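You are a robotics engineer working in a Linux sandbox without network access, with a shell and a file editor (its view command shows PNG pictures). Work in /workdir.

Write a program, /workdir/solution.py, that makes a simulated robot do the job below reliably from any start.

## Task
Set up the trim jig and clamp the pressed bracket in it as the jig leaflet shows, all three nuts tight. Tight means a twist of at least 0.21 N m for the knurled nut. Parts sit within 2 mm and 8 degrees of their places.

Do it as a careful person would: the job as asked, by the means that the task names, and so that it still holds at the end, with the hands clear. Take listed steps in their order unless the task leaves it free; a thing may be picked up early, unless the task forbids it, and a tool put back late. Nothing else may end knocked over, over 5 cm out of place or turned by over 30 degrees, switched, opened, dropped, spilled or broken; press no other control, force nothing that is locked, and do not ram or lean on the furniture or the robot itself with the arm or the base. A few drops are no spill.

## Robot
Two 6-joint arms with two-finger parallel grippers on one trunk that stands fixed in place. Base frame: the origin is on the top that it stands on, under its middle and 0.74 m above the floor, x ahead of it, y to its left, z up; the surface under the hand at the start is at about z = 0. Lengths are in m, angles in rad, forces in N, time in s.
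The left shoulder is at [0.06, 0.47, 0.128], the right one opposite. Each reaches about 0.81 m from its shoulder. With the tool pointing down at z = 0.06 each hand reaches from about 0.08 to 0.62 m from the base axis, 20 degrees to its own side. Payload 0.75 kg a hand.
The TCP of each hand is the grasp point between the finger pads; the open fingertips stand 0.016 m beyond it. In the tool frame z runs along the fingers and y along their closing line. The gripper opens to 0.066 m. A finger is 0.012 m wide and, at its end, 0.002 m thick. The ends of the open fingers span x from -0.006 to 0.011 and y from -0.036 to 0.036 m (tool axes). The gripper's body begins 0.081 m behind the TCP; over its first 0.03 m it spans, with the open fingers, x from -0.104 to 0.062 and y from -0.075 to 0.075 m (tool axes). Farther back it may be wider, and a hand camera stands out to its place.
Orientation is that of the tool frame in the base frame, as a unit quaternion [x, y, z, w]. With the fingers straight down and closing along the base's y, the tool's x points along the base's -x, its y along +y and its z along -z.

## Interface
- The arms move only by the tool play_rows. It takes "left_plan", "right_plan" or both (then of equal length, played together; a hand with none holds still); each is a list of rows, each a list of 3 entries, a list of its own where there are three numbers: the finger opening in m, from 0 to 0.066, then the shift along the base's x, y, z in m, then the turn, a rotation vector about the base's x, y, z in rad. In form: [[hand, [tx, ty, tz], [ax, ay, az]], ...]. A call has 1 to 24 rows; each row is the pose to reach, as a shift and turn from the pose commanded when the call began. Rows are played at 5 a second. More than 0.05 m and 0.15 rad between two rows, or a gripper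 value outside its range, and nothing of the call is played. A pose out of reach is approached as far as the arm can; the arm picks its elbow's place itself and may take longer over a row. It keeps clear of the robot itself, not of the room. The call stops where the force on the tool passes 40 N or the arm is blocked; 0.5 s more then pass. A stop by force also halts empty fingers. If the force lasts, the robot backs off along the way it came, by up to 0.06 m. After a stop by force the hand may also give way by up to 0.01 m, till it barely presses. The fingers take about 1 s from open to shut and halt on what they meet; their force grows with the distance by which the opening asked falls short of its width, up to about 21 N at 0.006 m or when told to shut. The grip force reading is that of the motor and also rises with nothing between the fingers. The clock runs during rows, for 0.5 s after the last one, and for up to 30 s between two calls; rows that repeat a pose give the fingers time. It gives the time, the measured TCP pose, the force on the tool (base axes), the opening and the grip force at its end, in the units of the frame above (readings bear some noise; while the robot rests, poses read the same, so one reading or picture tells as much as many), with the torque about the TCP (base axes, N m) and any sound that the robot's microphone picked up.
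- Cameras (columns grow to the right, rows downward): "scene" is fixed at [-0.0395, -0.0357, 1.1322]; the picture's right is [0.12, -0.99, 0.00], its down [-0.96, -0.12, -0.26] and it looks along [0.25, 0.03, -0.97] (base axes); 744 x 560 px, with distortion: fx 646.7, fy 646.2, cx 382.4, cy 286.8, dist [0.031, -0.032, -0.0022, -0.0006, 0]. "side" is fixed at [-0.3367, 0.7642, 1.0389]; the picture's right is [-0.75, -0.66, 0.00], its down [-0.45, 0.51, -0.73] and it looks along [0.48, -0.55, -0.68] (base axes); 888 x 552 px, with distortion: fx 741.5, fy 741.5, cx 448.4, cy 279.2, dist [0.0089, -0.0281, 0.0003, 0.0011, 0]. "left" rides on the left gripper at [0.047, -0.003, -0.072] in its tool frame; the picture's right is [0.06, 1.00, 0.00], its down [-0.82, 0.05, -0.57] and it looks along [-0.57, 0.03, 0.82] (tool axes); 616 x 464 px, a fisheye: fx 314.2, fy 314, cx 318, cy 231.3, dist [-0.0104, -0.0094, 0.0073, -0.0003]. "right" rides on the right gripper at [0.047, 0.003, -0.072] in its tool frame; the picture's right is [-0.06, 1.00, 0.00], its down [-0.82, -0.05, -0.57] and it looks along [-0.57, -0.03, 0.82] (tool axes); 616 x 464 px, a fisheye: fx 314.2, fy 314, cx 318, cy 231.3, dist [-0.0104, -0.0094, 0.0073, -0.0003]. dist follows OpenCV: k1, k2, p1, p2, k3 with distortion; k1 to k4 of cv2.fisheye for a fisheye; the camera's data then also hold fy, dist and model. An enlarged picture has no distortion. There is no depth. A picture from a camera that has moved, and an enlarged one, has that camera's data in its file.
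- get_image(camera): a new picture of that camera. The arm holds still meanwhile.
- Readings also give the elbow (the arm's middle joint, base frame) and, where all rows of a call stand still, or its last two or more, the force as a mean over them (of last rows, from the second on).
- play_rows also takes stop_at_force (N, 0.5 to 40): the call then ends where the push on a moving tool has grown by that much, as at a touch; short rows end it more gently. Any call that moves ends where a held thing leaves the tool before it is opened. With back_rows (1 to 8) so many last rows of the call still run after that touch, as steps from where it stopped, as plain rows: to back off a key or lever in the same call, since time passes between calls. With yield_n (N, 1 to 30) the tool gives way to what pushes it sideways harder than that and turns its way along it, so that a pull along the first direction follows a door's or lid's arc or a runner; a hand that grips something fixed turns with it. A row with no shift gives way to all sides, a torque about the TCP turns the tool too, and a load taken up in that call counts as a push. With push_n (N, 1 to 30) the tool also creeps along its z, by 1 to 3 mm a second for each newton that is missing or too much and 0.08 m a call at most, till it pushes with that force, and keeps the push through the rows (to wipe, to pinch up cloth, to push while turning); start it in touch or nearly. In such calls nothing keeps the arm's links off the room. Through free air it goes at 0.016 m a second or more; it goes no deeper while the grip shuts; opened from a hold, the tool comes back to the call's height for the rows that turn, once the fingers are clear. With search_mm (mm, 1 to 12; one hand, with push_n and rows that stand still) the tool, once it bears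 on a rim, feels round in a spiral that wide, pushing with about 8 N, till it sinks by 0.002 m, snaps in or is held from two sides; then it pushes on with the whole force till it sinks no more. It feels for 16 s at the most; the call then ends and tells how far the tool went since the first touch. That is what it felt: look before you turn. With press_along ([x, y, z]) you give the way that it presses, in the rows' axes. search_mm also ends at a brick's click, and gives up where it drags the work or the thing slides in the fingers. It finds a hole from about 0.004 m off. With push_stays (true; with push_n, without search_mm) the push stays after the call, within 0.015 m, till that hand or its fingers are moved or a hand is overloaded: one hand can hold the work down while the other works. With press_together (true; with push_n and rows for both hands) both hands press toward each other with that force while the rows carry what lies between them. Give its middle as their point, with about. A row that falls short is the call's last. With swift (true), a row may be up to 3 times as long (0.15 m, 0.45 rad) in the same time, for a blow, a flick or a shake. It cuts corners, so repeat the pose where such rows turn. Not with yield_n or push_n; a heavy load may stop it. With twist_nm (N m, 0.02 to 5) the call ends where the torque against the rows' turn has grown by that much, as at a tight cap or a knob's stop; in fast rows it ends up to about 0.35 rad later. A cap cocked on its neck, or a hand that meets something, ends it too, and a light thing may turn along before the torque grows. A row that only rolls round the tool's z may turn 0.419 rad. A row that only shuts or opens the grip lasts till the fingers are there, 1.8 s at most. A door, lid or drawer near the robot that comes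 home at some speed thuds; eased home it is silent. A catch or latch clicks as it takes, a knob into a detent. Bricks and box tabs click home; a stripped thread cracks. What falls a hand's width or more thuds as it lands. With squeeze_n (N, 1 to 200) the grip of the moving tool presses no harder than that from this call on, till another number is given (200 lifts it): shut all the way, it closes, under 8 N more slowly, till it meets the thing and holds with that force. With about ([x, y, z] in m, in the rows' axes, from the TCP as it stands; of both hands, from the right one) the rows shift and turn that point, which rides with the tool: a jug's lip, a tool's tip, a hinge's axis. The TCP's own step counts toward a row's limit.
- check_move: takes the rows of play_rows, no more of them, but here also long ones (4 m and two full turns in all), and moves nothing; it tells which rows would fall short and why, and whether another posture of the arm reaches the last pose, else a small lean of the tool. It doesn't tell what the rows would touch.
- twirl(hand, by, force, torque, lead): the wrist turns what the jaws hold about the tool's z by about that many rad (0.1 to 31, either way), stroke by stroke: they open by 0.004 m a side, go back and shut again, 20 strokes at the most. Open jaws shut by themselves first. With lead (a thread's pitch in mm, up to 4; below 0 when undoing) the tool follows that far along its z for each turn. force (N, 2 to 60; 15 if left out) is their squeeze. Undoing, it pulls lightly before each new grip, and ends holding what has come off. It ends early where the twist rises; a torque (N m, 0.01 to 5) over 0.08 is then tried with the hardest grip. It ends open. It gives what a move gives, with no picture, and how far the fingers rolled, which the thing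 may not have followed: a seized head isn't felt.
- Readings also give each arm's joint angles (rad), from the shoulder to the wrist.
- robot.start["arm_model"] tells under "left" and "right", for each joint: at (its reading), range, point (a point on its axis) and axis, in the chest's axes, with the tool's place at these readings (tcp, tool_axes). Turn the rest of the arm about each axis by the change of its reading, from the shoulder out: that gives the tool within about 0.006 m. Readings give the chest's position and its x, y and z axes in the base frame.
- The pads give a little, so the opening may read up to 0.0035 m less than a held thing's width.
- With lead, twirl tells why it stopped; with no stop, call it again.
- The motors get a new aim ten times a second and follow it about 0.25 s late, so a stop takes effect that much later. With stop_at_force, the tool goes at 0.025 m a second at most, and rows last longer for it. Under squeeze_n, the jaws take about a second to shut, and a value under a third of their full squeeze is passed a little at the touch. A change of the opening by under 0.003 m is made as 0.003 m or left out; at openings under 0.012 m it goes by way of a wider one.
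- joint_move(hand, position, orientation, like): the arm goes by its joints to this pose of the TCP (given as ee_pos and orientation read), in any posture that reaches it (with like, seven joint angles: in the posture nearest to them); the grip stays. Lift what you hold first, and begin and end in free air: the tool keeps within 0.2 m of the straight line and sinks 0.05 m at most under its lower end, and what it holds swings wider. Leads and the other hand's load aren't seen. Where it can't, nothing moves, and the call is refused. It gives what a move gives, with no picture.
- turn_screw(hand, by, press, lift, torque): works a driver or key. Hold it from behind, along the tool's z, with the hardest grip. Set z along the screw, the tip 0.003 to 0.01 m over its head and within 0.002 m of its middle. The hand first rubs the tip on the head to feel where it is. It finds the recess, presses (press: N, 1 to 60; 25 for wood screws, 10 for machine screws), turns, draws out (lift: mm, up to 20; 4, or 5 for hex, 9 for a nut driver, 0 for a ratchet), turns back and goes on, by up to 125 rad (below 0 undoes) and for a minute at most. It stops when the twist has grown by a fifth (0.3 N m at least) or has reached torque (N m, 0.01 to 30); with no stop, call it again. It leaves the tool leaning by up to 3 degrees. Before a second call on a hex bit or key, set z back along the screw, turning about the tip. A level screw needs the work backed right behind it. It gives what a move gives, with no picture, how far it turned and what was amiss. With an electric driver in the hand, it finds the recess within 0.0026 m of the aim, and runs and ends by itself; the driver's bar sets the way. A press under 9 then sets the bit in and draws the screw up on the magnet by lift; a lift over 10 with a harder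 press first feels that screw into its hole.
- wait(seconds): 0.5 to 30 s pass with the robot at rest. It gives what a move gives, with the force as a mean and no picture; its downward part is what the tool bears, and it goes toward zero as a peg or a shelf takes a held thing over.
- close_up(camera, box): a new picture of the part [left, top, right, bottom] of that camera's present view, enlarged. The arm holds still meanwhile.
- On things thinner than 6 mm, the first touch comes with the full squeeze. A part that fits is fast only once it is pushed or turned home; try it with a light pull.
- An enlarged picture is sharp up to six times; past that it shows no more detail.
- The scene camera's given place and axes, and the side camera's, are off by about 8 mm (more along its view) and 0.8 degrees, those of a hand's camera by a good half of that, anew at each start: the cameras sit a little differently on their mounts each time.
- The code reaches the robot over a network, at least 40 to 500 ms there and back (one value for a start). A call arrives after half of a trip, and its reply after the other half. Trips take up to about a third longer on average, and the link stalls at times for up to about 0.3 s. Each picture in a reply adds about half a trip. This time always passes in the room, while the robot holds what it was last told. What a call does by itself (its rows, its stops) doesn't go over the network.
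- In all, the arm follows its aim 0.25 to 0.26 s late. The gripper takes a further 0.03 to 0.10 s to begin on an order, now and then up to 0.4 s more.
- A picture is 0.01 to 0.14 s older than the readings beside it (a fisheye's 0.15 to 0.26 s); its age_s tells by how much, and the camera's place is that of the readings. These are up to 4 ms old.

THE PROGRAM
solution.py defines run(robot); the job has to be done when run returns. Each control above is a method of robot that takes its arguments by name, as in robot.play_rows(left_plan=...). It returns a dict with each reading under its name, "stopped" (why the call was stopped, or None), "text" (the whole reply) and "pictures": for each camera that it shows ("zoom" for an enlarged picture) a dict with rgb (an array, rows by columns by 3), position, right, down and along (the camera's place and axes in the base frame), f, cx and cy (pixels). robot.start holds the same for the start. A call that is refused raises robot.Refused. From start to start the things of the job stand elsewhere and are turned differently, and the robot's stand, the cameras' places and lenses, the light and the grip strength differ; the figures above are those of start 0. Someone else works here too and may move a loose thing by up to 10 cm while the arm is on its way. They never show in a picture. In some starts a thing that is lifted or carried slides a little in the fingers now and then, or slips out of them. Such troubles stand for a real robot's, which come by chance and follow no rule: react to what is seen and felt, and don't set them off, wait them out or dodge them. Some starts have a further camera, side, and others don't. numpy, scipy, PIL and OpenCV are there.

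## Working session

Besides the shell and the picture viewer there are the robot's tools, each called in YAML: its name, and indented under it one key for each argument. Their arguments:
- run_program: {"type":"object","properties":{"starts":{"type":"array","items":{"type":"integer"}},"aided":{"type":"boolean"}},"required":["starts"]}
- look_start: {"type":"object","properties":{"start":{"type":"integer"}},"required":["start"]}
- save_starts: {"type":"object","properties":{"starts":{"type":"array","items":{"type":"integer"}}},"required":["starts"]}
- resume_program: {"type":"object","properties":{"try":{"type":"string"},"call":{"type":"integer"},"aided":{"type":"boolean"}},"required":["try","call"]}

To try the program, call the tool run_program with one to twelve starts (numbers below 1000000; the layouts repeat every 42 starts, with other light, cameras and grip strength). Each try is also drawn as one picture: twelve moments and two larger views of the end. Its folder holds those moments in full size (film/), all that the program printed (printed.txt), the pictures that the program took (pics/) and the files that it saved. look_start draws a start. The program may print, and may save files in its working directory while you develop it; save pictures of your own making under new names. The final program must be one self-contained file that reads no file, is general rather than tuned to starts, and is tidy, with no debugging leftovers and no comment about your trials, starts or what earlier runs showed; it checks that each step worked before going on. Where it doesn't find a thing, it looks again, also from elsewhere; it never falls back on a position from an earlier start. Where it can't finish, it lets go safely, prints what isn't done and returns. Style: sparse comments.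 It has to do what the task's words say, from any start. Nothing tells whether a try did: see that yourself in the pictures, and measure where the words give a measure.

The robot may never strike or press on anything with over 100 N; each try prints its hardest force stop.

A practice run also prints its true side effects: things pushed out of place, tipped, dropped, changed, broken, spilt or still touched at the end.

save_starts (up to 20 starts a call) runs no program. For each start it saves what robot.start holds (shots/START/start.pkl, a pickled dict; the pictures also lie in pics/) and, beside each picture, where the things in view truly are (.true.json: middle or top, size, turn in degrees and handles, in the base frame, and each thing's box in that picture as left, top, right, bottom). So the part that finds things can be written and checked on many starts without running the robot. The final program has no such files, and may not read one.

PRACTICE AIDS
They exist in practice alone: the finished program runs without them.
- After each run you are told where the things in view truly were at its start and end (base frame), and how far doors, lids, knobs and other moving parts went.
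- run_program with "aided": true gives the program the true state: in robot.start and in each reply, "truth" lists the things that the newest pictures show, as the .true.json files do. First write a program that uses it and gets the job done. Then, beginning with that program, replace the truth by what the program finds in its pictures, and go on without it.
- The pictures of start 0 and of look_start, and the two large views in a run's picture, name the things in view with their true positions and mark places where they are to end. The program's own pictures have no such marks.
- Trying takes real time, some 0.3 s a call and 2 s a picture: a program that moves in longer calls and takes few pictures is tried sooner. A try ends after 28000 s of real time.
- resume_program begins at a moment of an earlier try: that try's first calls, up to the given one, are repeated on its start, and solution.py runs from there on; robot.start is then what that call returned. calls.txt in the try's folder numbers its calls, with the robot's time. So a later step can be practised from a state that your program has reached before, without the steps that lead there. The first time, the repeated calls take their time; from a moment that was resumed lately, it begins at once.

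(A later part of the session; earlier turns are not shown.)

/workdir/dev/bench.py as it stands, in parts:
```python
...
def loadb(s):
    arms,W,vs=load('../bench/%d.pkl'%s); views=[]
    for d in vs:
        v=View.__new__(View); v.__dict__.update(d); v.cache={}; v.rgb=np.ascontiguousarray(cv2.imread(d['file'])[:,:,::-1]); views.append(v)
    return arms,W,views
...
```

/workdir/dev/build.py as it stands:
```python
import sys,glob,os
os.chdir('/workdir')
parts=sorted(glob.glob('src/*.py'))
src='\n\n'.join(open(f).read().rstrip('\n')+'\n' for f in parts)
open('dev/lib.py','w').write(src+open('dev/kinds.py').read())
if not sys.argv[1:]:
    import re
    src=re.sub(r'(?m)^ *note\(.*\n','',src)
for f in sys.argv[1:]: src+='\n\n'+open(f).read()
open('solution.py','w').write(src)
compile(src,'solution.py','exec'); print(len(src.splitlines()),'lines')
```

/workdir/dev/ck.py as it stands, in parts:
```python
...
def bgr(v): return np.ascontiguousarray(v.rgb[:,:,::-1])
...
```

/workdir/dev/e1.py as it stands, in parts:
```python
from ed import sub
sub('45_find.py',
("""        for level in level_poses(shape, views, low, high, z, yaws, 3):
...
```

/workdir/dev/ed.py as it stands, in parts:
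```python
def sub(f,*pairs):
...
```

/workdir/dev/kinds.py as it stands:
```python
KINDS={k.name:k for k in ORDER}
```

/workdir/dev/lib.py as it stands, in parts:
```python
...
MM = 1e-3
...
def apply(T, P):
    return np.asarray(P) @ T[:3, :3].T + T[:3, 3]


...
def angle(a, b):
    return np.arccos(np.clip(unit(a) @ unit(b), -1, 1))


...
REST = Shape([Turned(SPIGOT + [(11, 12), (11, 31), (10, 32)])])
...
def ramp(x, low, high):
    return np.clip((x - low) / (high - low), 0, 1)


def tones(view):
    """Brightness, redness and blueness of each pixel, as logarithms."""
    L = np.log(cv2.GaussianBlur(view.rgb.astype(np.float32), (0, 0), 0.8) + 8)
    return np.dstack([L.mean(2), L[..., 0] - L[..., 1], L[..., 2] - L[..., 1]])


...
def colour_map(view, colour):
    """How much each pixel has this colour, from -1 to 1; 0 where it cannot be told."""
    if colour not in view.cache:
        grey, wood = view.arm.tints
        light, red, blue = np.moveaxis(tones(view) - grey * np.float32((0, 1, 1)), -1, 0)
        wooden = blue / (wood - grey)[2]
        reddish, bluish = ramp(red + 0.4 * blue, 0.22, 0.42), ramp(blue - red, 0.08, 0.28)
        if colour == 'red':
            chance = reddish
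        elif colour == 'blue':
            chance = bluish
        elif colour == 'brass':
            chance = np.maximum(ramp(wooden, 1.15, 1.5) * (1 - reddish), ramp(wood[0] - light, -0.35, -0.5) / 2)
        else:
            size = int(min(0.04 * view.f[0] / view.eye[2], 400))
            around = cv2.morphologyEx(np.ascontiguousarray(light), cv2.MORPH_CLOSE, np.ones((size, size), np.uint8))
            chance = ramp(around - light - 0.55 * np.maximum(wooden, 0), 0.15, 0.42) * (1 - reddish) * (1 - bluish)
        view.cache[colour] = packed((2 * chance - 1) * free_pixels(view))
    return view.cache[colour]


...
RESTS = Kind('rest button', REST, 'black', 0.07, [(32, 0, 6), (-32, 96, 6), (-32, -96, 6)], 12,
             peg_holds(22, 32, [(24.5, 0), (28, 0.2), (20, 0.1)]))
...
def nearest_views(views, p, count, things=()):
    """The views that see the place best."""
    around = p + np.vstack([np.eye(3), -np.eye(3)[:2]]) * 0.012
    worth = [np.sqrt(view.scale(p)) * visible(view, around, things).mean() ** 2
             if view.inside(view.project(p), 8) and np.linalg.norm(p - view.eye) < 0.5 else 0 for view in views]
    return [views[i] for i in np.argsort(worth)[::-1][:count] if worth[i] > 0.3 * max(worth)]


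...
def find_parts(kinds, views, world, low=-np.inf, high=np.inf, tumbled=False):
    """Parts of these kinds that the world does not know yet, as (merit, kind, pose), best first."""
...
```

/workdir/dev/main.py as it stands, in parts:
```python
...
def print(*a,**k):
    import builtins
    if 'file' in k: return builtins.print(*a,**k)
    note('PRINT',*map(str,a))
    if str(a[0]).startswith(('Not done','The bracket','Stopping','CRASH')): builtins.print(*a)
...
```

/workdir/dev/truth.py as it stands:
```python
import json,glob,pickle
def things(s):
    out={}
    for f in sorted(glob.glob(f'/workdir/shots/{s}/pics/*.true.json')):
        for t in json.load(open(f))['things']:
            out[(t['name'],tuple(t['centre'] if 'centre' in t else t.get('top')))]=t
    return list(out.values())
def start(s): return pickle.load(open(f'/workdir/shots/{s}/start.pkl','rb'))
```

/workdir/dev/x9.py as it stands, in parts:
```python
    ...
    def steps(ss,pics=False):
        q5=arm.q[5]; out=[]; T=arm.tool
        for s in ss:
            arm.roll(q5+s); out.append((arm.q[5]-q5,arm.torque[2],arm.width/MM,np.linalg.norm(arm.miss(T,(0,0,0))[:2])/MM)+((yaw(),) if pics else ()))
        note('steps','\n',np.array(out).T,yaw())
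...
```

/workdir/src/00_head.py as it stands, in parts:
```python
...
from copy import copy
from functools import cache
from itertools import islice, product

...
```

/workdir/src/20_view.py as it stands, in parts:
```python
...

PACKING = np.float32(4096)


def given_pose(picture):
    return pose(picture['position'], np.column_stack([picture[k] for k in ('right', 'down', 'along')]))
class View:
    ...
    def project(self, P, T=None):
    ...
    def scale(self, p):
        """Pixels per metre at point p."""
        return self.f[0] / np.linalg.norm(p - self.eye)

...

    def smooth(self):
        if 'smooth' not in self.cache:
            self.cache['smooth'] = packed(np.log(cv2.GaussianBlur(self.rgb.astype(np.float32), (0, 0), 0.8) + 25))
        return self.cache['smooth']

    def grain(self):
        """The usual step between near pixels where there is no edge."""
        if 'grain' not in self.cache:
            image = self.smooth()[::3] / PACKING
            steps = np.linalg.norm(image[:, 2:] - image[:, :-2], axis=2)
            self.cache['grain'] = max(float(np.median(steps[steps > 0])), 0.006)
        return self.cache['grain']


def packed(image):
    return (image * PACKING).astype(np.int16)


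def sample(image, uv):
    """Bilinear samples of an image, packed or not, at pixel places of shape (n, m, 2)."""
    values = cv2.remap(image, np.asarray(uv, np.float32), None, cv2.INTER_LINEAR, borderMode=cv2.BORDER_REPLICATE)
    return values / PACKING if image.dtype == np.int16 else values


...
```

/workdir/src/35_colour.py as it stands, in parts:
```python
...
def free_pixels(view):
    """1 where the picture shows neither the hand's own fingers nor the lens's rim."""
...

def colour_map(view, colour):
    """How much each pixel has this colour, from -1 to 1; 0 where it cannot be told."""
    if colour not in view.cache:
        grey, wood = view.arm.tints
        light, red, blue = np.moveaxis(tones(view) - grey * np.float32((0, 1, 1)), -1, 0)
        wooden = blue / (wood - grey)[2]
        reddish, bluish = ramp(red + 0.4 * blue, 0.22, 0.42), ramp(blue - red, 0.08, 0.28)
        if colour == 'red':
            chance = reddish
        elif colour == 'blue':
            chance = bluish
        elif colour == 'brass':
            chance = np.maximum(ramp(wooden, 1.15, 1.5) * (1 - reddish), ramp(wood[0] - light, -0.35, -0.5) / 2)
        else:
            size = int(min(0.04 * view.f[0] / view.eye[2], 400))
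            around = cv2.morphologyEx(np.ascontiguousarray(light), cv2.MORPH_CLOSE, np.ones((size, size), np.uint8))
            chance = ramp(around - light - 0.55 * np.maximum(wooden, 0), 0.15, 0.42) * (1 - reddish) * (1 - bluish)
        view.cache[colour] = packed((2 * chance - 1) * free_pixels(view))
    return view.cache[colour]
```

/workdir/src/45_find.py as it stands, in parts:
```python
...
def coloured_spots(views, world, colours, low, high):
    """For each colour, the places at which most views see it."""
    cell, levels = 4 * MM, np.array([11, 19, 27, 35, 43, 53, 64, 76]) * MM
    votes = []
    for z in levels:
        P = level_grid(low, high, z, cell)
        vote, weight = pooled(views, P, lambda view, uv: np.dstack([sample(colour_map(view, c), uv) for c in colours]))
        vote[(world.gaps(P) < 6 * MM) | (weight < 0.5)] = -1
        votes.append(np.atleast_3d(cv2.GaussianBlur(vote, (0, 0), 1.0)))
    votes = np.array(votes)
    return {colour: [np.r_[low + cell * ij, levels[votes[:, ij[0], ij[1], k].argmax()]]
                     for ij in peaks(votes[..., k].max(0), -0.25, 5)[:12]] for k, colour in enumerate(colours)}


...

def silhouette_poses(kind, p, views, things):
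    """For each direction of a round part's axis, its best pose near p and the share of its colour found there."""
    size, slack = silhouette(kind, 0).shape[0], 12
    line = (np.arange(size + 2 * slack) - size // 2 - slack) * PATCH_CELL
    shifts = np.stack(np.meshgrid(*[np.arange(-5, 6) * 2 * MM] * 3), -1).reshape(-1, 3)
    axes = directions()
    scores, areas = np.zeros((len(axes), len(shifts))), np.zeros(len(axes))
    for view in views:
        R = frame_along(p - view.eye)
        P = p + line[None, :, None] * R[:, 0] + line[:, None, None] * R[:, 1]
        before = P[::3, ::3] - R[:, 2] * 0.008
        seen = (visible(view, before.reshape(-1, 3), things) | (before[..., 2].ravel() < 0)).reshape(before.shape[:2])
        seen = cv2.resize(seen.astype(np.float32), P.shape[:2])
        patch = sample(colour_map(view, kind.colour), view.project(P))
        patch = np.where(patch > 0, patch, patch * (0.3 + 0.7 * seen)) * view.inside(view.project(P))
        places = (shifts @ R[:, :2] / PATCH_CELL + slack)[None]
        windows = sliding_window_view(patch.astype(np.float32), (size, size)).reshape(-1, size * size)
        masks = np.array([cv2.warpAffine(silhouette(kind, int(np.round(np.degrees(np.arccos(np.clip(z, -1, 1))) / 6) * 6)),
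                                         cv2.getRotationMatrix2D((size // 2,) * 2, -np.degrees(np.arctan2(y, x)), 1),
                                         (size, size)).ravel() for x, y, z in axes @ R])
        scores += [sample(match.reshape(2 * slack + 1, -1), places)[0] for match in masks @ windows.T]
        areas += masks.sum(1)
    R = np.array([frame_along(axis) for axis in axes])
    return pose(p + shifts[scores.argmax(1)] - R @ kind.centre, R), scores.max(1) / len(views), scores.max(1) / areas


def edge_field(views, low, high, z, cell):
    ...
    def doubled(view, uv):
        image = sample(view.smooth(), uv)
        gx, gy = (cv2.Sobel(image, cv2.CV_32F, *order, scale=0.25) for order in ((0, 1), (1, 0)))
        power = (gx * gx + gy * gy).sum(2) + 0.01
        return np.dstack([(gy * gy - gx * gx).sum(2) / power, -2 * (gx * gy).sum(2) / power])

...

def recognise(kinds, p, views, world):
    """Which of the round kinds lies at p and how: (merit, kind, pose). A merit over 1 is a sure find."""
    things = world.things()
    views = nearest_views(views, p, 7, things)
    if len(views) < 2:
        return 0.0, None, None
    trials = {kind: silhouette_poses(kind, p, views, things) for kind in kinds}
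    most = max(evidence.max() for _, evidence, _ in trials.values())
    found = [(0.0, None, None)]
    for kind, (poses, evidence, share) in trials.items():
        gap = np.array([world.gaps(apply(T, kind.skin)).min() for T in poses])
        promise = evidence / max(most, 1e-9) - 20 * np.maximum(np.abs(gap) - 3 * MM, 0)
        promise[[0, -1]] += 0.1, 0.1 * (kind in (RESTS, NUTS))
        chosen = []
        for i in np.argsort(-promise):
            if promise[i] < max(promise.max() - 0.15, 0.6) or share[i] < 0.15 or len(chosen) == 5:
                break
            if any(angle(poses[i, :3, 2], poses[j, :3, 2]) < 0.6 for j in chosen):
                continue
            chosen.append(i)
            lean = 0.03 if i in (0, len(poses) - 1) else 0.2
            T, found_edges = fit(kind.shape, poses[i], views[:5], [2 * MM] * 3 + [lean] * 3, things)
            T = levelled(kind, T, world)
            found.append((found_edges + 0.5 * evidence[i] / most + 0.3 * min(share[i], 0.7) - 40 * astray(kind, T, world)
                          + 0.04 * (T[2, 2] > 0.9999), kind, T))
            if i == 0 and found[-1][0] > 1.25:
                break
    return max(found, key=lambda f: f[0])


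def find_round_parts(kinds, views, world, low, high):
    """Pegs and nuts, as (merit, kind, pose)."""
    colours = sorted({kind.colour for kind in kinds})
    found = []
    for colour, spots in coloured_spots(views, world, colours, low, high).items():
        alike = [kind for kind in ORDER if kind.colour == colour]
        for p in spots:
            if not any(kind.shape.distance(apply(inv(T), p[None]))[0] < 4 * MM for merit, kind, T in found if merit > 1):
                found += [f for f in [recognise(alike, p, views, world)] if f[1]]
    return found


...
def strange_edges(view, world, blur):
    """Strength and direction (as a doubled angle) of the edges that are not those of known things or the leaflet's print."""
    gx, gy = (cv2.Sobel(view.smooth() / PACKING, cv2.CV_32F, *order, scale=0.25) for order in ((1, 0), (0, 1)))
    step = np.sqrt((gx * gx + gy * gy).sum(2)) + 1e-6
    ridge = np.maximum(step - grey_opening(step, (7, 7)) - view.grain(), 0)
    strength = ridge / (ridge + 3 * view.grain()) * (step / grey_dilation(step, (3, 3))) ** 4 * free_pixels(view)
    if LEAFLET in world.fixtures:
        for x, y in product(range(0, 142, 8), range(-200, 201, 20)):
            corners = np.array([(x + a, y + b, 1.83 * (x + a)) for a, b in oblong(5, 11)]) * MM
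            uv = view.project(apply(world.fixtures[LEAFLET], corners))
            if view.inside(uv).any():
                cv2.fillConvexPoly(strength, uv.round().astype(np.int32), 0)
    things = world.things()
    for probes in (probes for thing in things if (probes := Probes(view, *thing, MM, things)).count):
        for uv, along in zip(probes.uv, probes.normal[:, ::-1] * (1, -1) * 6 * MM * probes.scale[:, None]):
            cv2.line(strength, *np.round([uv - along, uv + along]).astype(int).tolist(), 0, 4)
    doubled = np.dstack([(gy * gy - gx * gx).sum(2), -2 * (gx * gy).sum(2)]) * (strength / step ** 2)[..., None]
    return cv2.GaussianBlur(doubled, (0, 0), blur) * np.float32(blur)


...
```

```bash
cd /workdir/dev; python3 - <<'E'
import truth
for s in (216,111,162,108,64,149,163):
    print(s,[ {k:v for k,v in t.items() if k not in('name','box','size','handles')} for t in truth.things(s) if t['name'].startswith('bla') and (t['tilt']>1 or s in(162,108,149,163))])
E
```

```text
216 [{'centre': [0.373, 0.115, 0.016], 'yaw': 124.0, 'tilt': 36, 'foot_top_z': [-0.006, 0.038]}]
111 [{'centre': [0.314, 0.115, 0.016], 'yaw': -30.0, 'tilt': 36, 'foot_top_z': [-0.006, 0.037]}, {'centre': [0.137, 0.142, 0.011], 'yaw': 177.0, 'tilt': 90, 'foot_top_z': [-0.004, 0.026]}]
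162 [{'centre': [0.57, 0.205, 0.016], 'yaw': 120.0, 'tilt': 0, 'foot_top_z': [0.0, 0.032]}, {'centre': [0.484, -0.067, 0.016], 'yaw': 62.0, 'tilt': 0, 'foot_top_z': [0.0, 0.032]}, {'centre': [0.333, 0.116, 0.016], 'yaw': 162.0, 'tilt': 0, 'foot_top_z': [0.0, 0.032]}]
108 [{'centre': [0.136, 0.05, 0.016], 'yaw': 88.0, 'tilt': 0, 'foot_top_z': [0.0, 0.032]}, {'centre': [0.269, 0.016, 0.015], 'yaw': -9.0, 'tilt': 39, 'foot_top_z': [-0.005, 0.036]}, {'centre': [0.12, -0.017, 0.016], 'yaw': -65.0, 'tilt': 0, 'foot_top_z': [0.0, 0.032]}]
64 [{'centre': [0.2, 0.066, 0.015], 'yaw': 153.0, 'tilt': 39, 'foot_top_z': [-0.007, 0.037]}]
149 [{'centre': [0.108, 0.259, 0.016], 'yaw': -131.0, 'tilt': 0, 'foot_top_z': [0.0, 0.032]}, {'centre': [0.262, 0.114, 0.016], 'yaw': 122.0, 'tilt': 0, 'foot_top_z': [0.0, 0.032]}, {'centre': [0.505, 0.206, 0.016], 'yaw': -49.0, 'tilt': 0, 'foot_top_z': [0.0, 0.032]}]
163 [{'centre': [0.28, 0.268, 0.016], 'yaw': 37.0, 'tilt': 0, 'foot_top_z': [0.0, 0.032]}, {'centre': [0.211, 0.137, 0.016], 'yaw': -19.0, 'tilt': 0, 'foot_top_z': [0.0, 0.032]}, {'centre': [0.398, 0.226, 0.016], 'yaw': 124.0, 'tilt': 0, 'foot_top_z': [0.0, 0.032]}]
```

```bash
cd /workdir/dev; cat > t16.py <<'E'
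from bench import *
rows=[]
def new_map(view):
    grey, wood = view.arm.tints
    light, red, blue = np.moveaxis(tones(view) - grey * np.float32((0, 1, 1)), -1, 0)
    return blue / (wood - grey)[2]
for s,p in ((216,(373,115,16)),(111,(314,115,16)),(162,(333,116,16)),(108,(269,16,15)),(163,(211,137,16)),(149,(262,114,16))):
    arms,W,views=loadb(s); p=np.array(p)*MM
    vs=nearest_views(views,p,7,W.things())[:3]
    def crop(v,im):
        h=int(0.032*v.scale(p)); u,w=v.project(p).astype(int); im=np.pad(im,((160,160),(160,160),(0,0))); return cv2.resize(im[w+160-h:w+160+h,u+160-h:u+160+h],(140,140),interpolation=cv2.INTER_CUBIC)
    g=lambda x:np.dstack([np.clip(x*255,0,255).astype(np.uint8)]*3)
    rows.append(np.hstack([crop(v,im) for v in vs for im in (g((bgr(v).mean(2)/255)**0.6)*0+(((bgr(v)/255)**0.6)*255).astype(np.uint8),g((colour_map(v,'black')/4096+1)/2),g(1-new_map(v)/1.2))]))
cv2.imwrite('/tmp/m.png',np.vstack(rows))
E
python3 t16.py
```

```text
(no output)
```

View /tmp/m.png

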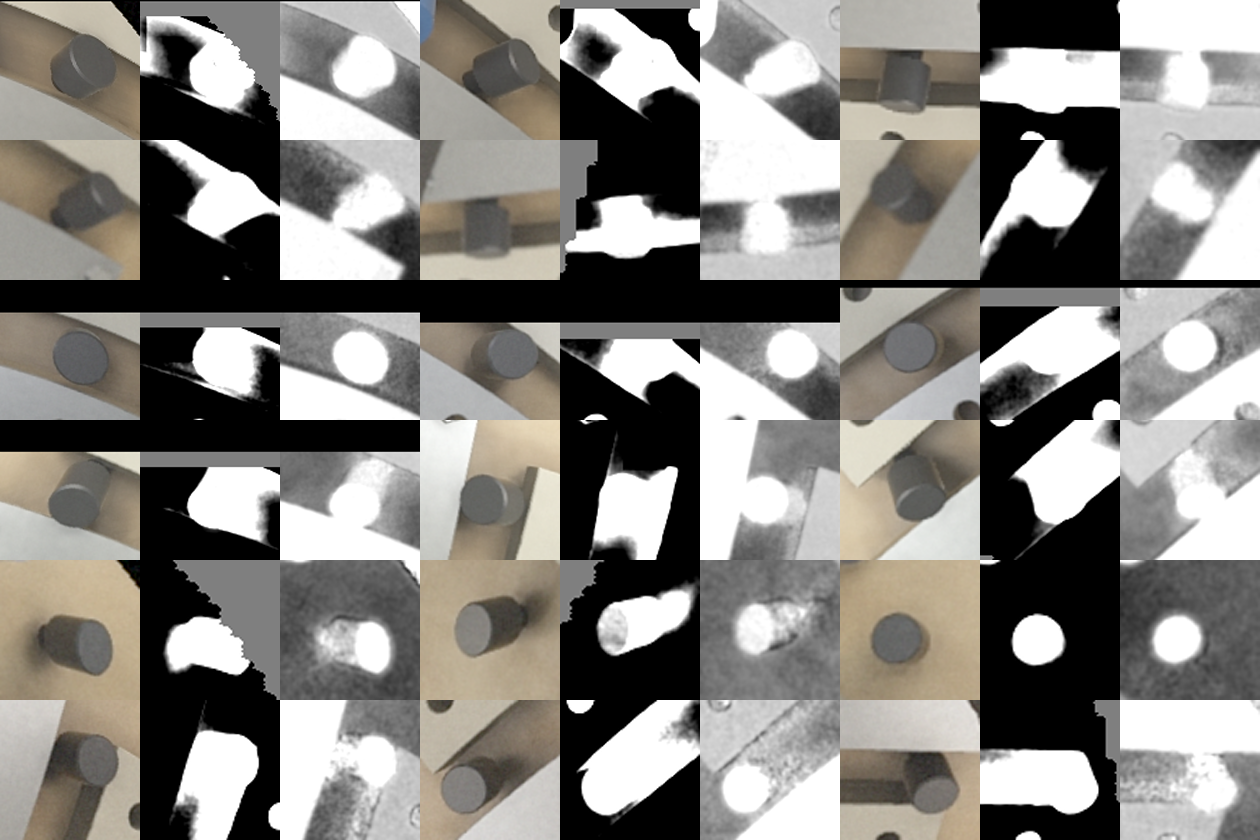

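```bash
cd /workdir/dev; cat > t17.py <<'E'
from bench import *
import inspect
src=inspect.getsource(lib.colour_map)
old="* (1 - reddish) * (1 - bluish)"
variants=[(0,0.1,0.45),(0.45,0.1,0.45),(0.6,0.1,0.45),(0.6,0.2,0.6),(0.45,-0.05,0.35),(0.8,0.15,0.7)]
for s in map(int,sys.argv[1:]):
    arms,W,views=loadb(s); row=[]
    tt=[x for x in truth.things(s) if x['name'][:3]=='bla']
    for a,b,c in variants:
        exec(src.replace(old,old+" * (1 - %g * ramp(wooden, %g, %g))"%(a,b,c)),vars(lib))
        for v in views: v.cache.pop('black',None)
        res=[]
        for x in tt:
            c0=np.array(x['centre'])
            F=[f for f in lib.find_parts([RESTS],views,W,c0[:2]-0.035,c0[:2]+0.035) if np.linalg.norm(apply(f[2],REST.middle)-c0)<0.02]
            if not F: res.append((0,'--')); continue
            m,k,T=F[0]; tilt=np.degrees(angle(T[:3,2],Z)); res.append((m,'%.2f%s'%(m,'' if abs(tilt-x['tilt'])<8 else '!%d'%tilt)))
        row.append('%-14s'%' '.join(r[1] for r in sorted(res)[:2]))
    print(s,' | '.join(row),flush=True)
E
export OMP_NUM_THREADS=1 OPENBLAS_NUM_THREADS=1; (python3 t17.py 216 111 162 108 163 149 > /tmp/a & python3 t17.py 132 64 151 156 219 217 > /tmp/b; wait); cat /tmp/a /tmp/b
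```

```text
216 0.97!75 1.47   | 1.30 1.39      | 1.29 1.36      | 1.30 1.40      | 1.28 1.36      | 1.30 1.38     
111 1.20 1.31      | 1.20 1.30      | 1.20 1.30      | 1.20 1.33      | 1.19 1.27      | 1.20 1.31     
162 0.99!77 1.45   | 1.30 1.33      | 1.31 1.35      | 1.30 1.34      | 1.30 1.34      | 1.30 1.38     
108 1.11 1.45      | 1.31 1.34      | -- 1.31        | 1.31 1.35      | 1.31 1.32      | -- 1.30       
163 1.17 1.38      | -- 1.30        | -- 1.29        | -- 1.31        | -- 1.28        | -- 1.30       
149 1.25 1.45      | 1.29 1.36      | 1.30 1.32      | 1.29 1.37      | 1.29 1.32      | 1.29 1.34     
132 1.01!65 1.41   | 1.25 1.33      | 1.25 1.29      | 1.25 1.34      | 1.23 1.30      | 1.25 1.31     
64 1.21!47 1.43   | 1.32 1.33      | -- 1.31        | 1.32 1.33      | 1.30 1.31      | -- 1.34       
151 1.30 1.42      | 1.30 1.32      | 1.27 1.30      | 1.30 1.32      | 1.28 1.29      | 1.29 1.30     
156 1.32 1.48      | 1.33 1.41      | 1.31 1.38      | 1.33 1.41      | 1.28 1.37      | 1.33 1.39     
219 1.33 1.41      | 1.34 1.38      | 1.34 1.35      | 1.34 1.38      | 1.33 1.34      | 1.34 1.36     
217 1.31 1.37      | 1.26 1.33      | 1.24 1.33      | 1.27 1.34      | 1.23 1.31      | 1.26 1.32     
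```

```bash
ps -eo pid,ppid,etime,cmd | grep -v "\[" | cut -c1-260 | tail -8; ls -lt /tmp/*.log /tmp/*mem* /workdir/*.log 2>/dev/null | head
```

```text
  445   444    16:10:57 bash /dev/fd/3
18250 25882       00:14 sleep 20
18255   445       00:00 bash /dev/fd/3
18256 18255       00:00 bash /dev/fd/3
18258 18256       00:00 ps -eo pid,ppid,etime,cmd
18260 18256       00:00 cut -c1-260
18261 18256       00:00 tail -8
25882     1    11:52:42 bash /dev/fd/3
-rw-r--r-- 1 agent agent 84063 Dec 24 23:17 /tmp/mem.log
-rw-r--r-- 1 agent agent 84063 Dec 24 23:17 /tmp/mem.log
```

```bash
tail -2 /tmp/mem.log; awk '$1>="21:39:30" && $1<="21:58:00"' /tmp/mem.log | cut -c1-110 | awk 'NR%3==0' | tail -20
```

```text
23:16:55 563 244/97 14/1 14/0 3/0 3/0
23:17:15 377 14/1 14/0 3/0 3/0 3/0
21:40:22 363 14/1 14/0 3/0 3/0 3/0
21:41:22 1077 139/5 138/5 138/5 138/5 136/21
21:42:22 1506 151/3 151/3 151/3 151/3 143/3
21:43:22 1613 158/2 158/2 158/2 158/2 153/3
21:44:22 2345 273/8 260/9 250/8 249/8 219/5
21:45:22 2793 261/8 261/10 261/10 260/10 260/11
21:46:23 3312 353/11 352/11 351/11 350/11 274/7
21:47:24 3718 368/11 367/12 366/11 364/12 352/11
21:48:24 3945 316/11 316/12 315/11 315/10 314/10
21:53:43 3899 311/11 308/9 307/9 306/9 306/9
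```

```bash
cd /workdir/dev; cat > e_tmp.py <<'E'
from ed import sub
sub('00_head.py',("from functools import cache\n","from functools import cache, lru_cache\n"))
sub('20_view.py',
("PACKING = np.float32(4096)\n\n\n",""),
("""    def smooth(self):
        if 'smooth' not in self.cache:
            self.cache['smooth'] = packed(np.log(cv2.GaussianBlur(self.rgb.astype(np.float32), (0, 0), 0.8) + 25))
        return self.cache['smooth']
""","""    @lru_cache(8)
    def smooth(self):
        return cv2.log(cv2.GaussianBlur(self.rgb.astype(np.float32), (0, 0), 0.8) + 25)
"""),
("self.smooth()[::3] / PACKING","self.smooth()[::3]"),
("np.median(steps[steps > 0])","np.median(steps[steps > 3e-4])"),
("""def packed(image):
    return (image * PACKING).astype(np.int16)


""",""),
("""    \"\"\"Bilinear samples of an image, packed or not, at pixel places of shape (n, m, 2).\"\"\"
    values = cv2.remap(image, np.asarray(uv, np.float32), None, cv2.INTER_LINEAR, borderMode=cv2.BORDER_REPLICATE)
    return values / PACKING if image.dtype == np.int16 else values
""","""    \"\"\"Bilinear samples of an image at pixel places of shape (n, m, 2).\"\"\"
    return cv2.remap(image, np.asarray(uv, np.float32), None, cv2.INTER_LINEAR, borderMode=cv2.BORDER_REPLICATE)
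"""))
sub('35_colour.py',
('''def colour_map(view, colour):
    """How much each pixel has this colour, from -1 to 1; 0 where it cannot be told."""
''','''def colouredness(view, colour, uv):
    """How much the pixels have this colour, from -1 to 1; 0 where it cannot be told. Jet is black without shaded wood."""
'''),
("""        view.cache[colour] = packed((2 * chance - 1) * free_pixels(view))
    return view.cache[colour]""","""            if colour == 'jet':
                chance *= 1 - 0.6 * ramp(wooden, 0.2, 0.6)
        view.cache[colour] = ((2 * chance - 1) * free_pixels(view) * 127 + 127.5).astype(np.uint8)
    return sample(view.cache[colour], uv) / np.float32(127) - 1"""))
sub('45_find.py',
("sample(colour_map(view, c), uv)","colouredness(view, c, uv)"),
("def silhouette_poses(kind, p, views, things):","def silhouette_poses(kind, colour, p, views, things):"),
("sample(colour_map(view, kind.colour), view.project(P))","colouredness(view, colour, view.project(P))"),
("def recognise(kinds, p, views, world):","def recognise(kinds, colour, p, views, world):"),
("silhouette_poses(kind, p, views, things) for","silhouette_poses(kind, colour, p, views, things) for"),
("""                found += [f for f in [recognise(alike, p, views, world)] if f[1]]
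""","""                best = recognise(alike, colour, p, views, world)
                if colour == 'black' and 0 < best[0] < 1.3:
                    best = max(best, recognise(alike, 'jet', p, views, world), key=lambda f: f[0])
                found += [best] if best[1] else []
"""),
("view.smooth() / PACKING","view.smooth()"))
E
python3 e_tmp.py; cd ..; python3 dev/build.py; grep -n "PACKING\|packed\|colour_map" solution.py; cd dev; export OMP_NUM_THREADS=1 OPENBLAS_NUM_THREADS=1; (time python3 replay.py ../runs/045_start216 216) 2>&1 | tr '\n' ';' & cat > t18.py <<'E'
import sys,resource,runpy
sys.argv=['m20.py','3']
runpy.run_path('m20.py',run_name='__main__'); print('plan rss',resource.getrusage(0).ru_maxrss//1000)
E
python3 t18.py | tail -1; wait
```

```text
2286 lines
plan rss 299
125;36 169 ../runs/045_start216/pics/099_left.png;236;250;rest button 1.54 [293.63 367.21  16.09] 0;guide post 1.52 [141.49  71.33  36.02] 0;guide post 1.5 [215.14 205.73  36.15] 0;rest button 1.48 [421.54 377.62  16.13] 0;heel post 1.37 [438.74 331.74  19.91] 0;locating pin 1.36 [567.13 217.36  22.97] 0;nut 1.36 [195.55  -8.46  13.95] 90;nut 1.36 [470.53 -69.72   8.45] 0;heel post 1.35 [324.45 115.28  18.93] 40;locating pin 1.35 [220.78 132.96  23.08] 0;heel post 1.32 [100.48 220.79  20.05] 0;nut 1.31 [ 393.35 -517.82    8.59] 0;rest button 1.3 [375.41 116.12  16.27] 36;rest button 0.93 [-13.81 403.32  57.27] 1;rest button 0.87 [704.77 355.66  34.58] 106;rest button 0.5 [698.27 356.71  44.77] 57;294;;real	1m4.138s;user	1m2.296s;sys	0m0.668s;
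```

```bash
cd /workdir; ls; ls dev | head -100; wc -l src/*.py solution.py; cat dev/par.sh; free -m
```

```text
bench
data
dev
keep
pics
runs
shots
solution.py
src
start0
v
a.py
a2.py
b1.py
b2.py
bench.py
build.py
cal6.pkl
calfit.py
calfit2.py
calfit3.py
calfit4.py
camlib.py
ck.py
devlog.py
drops.py
e1.py
e_tmp.py
ed.py
f1.py
f2.py
fr.py
k2.py
kin.py
kinds.py
l1.py
l2.py
l3.py
l4.py
lib.py
m1.py
m10.py
m11.py
m12.py
m13.py
m14.py
m15.py
m16.py
m17.py
m18.py
m19.py
m2.py
m20.py
m21.py
m22.py
m23.py
m3.py
m4.py
m5.py
m6.py
m7.py
m8.py
m9.py
main.py
mc.py
mkbench.py
mont.py
o1.txt
o2.txt
par.sh
plot.py
pnp0.py
r1.py
replay.py
stress.py
stress2.py
stress3.py
stress4.py
sum.py
sum.sh
t1.py
t10.py
t11.py
t12.py
t13.py
t14.py
t15.py
t16.py
t17.py
t18.py
t2.py
t3.py
t49.py
t49b.py
t5.py
t6.py
t7.py
t75.py
t8.py
t9.py
truth.py
tum.py
unused.py
up1.py
vload.py
vs.py
w1.py
x0.py
x1.py
x2.py
x3.py
    98 src/00_head.py
   243 src/10_arm.py
   167 src/15_shapes.py
   107 src/20_view.py
   104 src/25_fit.py
   111 src/30_calib.py
    52 src/35_colour.py
   175 src/40_world.py
    79 src/42_kinds.py
   375 src/45_find.py
   199 src/50_plan.py
   123 src/60_cell.py
   221 src/70_handle.py
   223 src/80_job.py
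  2286 solution.py
  4563 total
export OMP_NUM_THREADS=1 OPENBLAS_NUM_THREADS=1
python3 bench.py $1 h0 > /tmp/$2_0 2>&1 & python3 bench.py $1 h1 > /tmp/$2_1 2>&1; wait; sort -n /tmp/$2_0 /tmp/$2_1 > /tmp/$2
               total        used        free      shared  buff/cache   available
Mem:            3984         381        2861          13         989        3602
Swap:              0           0           0
```

```bash
cd /workdir; python3 dev/build.py; cd dev; cat bench.py; time sh par.sh black new; cat /tmp/new; echo ----; cat /tmp/base
```

```text
2286 lines
from ck import *
import sys,truth,time,resource,os
lib.note=lambda *a:0
NM={'bla':RESTS,'bra':PINS,'blu':HEELS,'red':GUIDES}
def loadb(s):
    arms,W,vs=load('../bench/%d.pkl'%s); views=[]
    for d in vs:
        v=View.__new__(View); v.__dict__.update(d); v.cache={}; v.rgb=np.ascontiguousarray(cv2.imread(d['file'])[:,:,::-1]); views.append(v)
    return arms,W,views
def starts(): return sorted(int(os.path.basename(f)[:-4]) for f in glob.glob('../bench/*.pkl'))
if __name__=='__main__':
  kinds={'black':[RESTS],'all':PEGS+[NUTS]}[sys.argv[1]]
  sel=[int(x) for x in sys.argv[2:]] if not sys.argv[2].startswith('h') else starts()[int(sys.argv[2][1])::2]
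  for s in sel:
    arms,W,views=loadb(s); t=time.time()
    F=find_parts(kinds,views,W); tt=[x for x in truth.things(s) if NM.get(x['name'][:3]) in kinds and 'nut' not in x['name']]; o=[]; ghosts=[0]; nuts=[]
    for m,k,T in F:
        p=apply(T,k.shape.middle); tilt=np.degrees(angle(T[:3,2],Z))
        if k is NUTS: nuts.append('%.2f'%m); continue
        mt=[x for x in tt if NM[x['name'][:3]] is k and np.linalg.norm(p-x['centre'])<0.02]
        if mt:
            tt.remove(mt[0]); ok=abs(tilt-mt[0]['tilt'])<8 and abs(p[2]-mt[0]['centre'][2])<0.003
            if not ok or m<1.3 or len(kinds)==1: o.append('%s%.2f'%(k.name[0],m)+('' if ok else '(t%.0f TRUE %.0f)'%(tilt,mt[0]['tilt'])))
        else: ghosts.append(m)
    print(s,*o,'| ghost %.2f'%max(ghosts),*(['nuts']+nuts[:4] if nuts else []),*(['MISSED',[(x['name'][:3],x['centre'],x['tilt']) for x in tt]] if tt else []),flush=True)
  print('rss',resource.getrusage(0).ru_maxrss//1000)
rss 275
rss 275
49 r1.53 r1.38 r1.35 | ghost 0.91
52 r1.46 r1.38 r1.35 | ghost 0.96
56 r1.51 r1.46 r1.45 | ghost 0.94
64 r1.43 r1.42 r1.34 | ghost 0.97
75 r1.41 r1.40 r1.40 | ghost 0.93
106 r1.50 r1.50 r1.36 | ghost 0.94
108 r1.48 r1.45 r1.31 | ghost 0.94
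111 r1.41 r1.30 r1.22 | ghost 0.89
118 r1.45 r1.40 r1.38 | ghost 0.90
128 r1.49 r1.44 r1.43 | ghost 0.83
130 r1.46 r1.45 r1.44 | ghost 0.95
131 r1.46 r1.46 r1.33 | ghost 1.00
132 r1.52 r1.45 r1.26 | ghost 0.89
135 r1.46 r1.42 r1.41 | ghost 0.95
137 r1.50 r1.48 r1.39 | ghost 0.97
138 r1.49 r1.47 r1.46 | ghost 0.94
139 r1.49 r1.48 r1.44 | ghost 0.93
141 r1.47 r1.47 r1.47 | ghost 0.97
142 r1.45 r1.44 r1.42 | ghost 1.00
143 r1.52 r1.48 r1.47 | ghost 0.96
144 r1.45 r1.44 r1.42 | ghost 0.89
146 r1.52 r1.50 r1.47 | ghost 0.85
147 r1.48 r1.47 r1.43 | ghost 0.94
149 r1.49 r1.46 r1.29 | ghost 0.91
151 r1.44 r1.42 r1.31 | ghost 0.91
152 r1.44 r1.43 r1.43 | ghost 0.78
154 r1.50 r1.46 r1.46 | ghost 0.79
155 r1.45 r1.41 r1.39 | ghost 0.92
156 r1.50 r1.49 r1.33 | ghost 0.92
158 r1.50 r1.42 r1.33 | ghost 0.97
161 r1.42 r1.41 r1.38 | ghost 0.93
162 r1.46 r1.45 r1.32 | ghost 0.99
163 r1.41 r1.39 r1.18 | ghost 0.96
164 r1.44 r1.36 r1.33 | ghost 0.91
165 r1.55 r1.53 r1.50 | ghost 0.94
166 r1.50 r1.48 r1.48 | ghost 1.00
167 r1.50 r1.46 r1.33 | ghost 0.95
169 r1.54 r1.53 r1.49 | ghost 0.80
171 r1.48 r1.43 r1.43 | ghost 0.99
173 r1.46 r1.44 r1.34 | ghost 0.98
176 r1.49 r1.48 r1.41 | ghost 0.91
210 r1.55 r1.52 r1.45 | ghost 0.90
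211 r1.52 r1.51 r1.49 | ghost 0.97
212 r1.46 r1.41 r1.40 | ghost 0.86
213 r1.41 r1.38 r1.37 | ghost 0.91
214 r1.51 r1.49 r1.45 | ghost 0.92
215 r1.47 r1.45 r1.38 | ghost 0.99
216 r1.54 r1.48 r1.30 | ghost 0.93
217 r1.44 r1.36 r1.31 | ghost 0.96
218 r1.49 r1.45 r1.43 | ghost 0.88
219 r1.47 r1.40 r1.32 | ghost 0.93
220 r1.52 r1.49 r1.37 | ghost 0.94
221 r1.48 r1.44 r1.40 | ghost 0.89
----
rss 266
rss 270
49 r1.51 r1.38 r1.35 | ghost 0.91
52 r1.46 r1.38 r1.35 | ghost 0.92
56 r1.50 r1.45 r1.45 | ghost 0.95
64 r1.45 r1.41 r1.20(t48 TRUE 39) | ghost 0.96
75 r1.41 r1.41 r1.39 | ghost 0.93
106 r1.50 r1.49 r1.36 | ghost 0.84
108 r1.48 r1.45 r1.11 | ghost 0.94
111 r1.41 r1.30 r0.96(t90 TRUE 36) | ghost 0.89
118 r1.45 r1.41 r1.38 | ghost 0.90
128 r1.49 r1.43 r1.43 | ghost 0.83
130 r1.46 r1.45 r1.44 | ghost 0.94
131 r1.46 r1.45 r1.33 | ghost 1.00
132 r1.52 r1.45 r0.99(t109 TRUE 36) | ghost 0.88
135 r1.46 r1.42 r1.40 | ghost 0.95
137 r1.50 r1.48 r1.40 | ghost 0.96
138 r1.48 r1.47 r1.46 | ghost 0.93
139 r1.48 r1.48 r1.44 | ghost 0.93
141 r1.48 r1.47 r1.45 | ghost 0.97
142 r1.46 r1.44 r1.41 | ghost 0.99
143 r1.51 r1.49 r1.47 | ghost 0.97
144 r1.45 r1.44 r1.42 | ghost 0.89
146 r1.51 r1.51 r1.48 | ghost 0.85
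147 r1.48 r1.47 r1.43 | ghost 0.94
149 r1.49 r1.46 r1.22 | ghost 0.91
151 r1.44 r1.42 r1.31 | ghost 0.91
152 r1.44 r1.44 r1.43 | ghost 0.78
154 r1.50 r1.46 r1.46 | ghost 0.90
155 r1.45 r1.42 r1.39 | ghost 0.92
156 r1.50 r1.50 r1.33 | ghost 0.92
158 r1.50 r1.42 r1.34 | ghost 0.97
161 r1.42 r1.41 r1.38 | ghost 0.93
162 r1.46 r1.46 r0.99(t78 TRUE 0) | ghost 0.99
163 r1.42 r1.39 r1.19 | ghost 0.96
164 r1.45 r1.37 r1.34 | ghost 0.89
165 r1.55 r1.52 r1.50 | ghost 0.93
166 r1.50 r1.49 r1.47 | ghost 1.00
167 r1.48 r1.46 r1.33 | ghost 0.95
169 r1.55 r1.53 r1.49 | ghost 0.80
171 r1.48 r1.44 r1.43 | ghost 0.99
173 r1.47 r1.43 r1.34 | ghost 0.97
176 r1.49 r1.48 r1.41 | ghost 0.90
210 r1.55 r1.52 r1.46 | ghost 0.90
211 r1.52 r1.51 r1.48 | ghost 0.97
212 r1.46 r1.42 r1.40 | ghost 0.81
213 r1.41 r1.38 r1.37 | ghost 0.92
214 r1.50 r1.49 r1.45 | ghost 0.92
215 r1.48 r1.45 r1.38 | ghost 0.98
216 r1.54 r1.48 r1.00(t79 TRUE 36) | ghost 0.94
217 r1.44 r1.36 r1.31 | ghost 0.96
218 r1.48 r1.45 r1.43 | ghost 0.88
219 r1.47 r1.41 r1.32 | ghost 0.93
220 r1.53 r1.49 r1.38 | ghost 0.94
221 r1.50 r1.44 r1.40 | ghost 0.89
real	3m52.827s
user	7m25.917s
sys	0m5.804s
```

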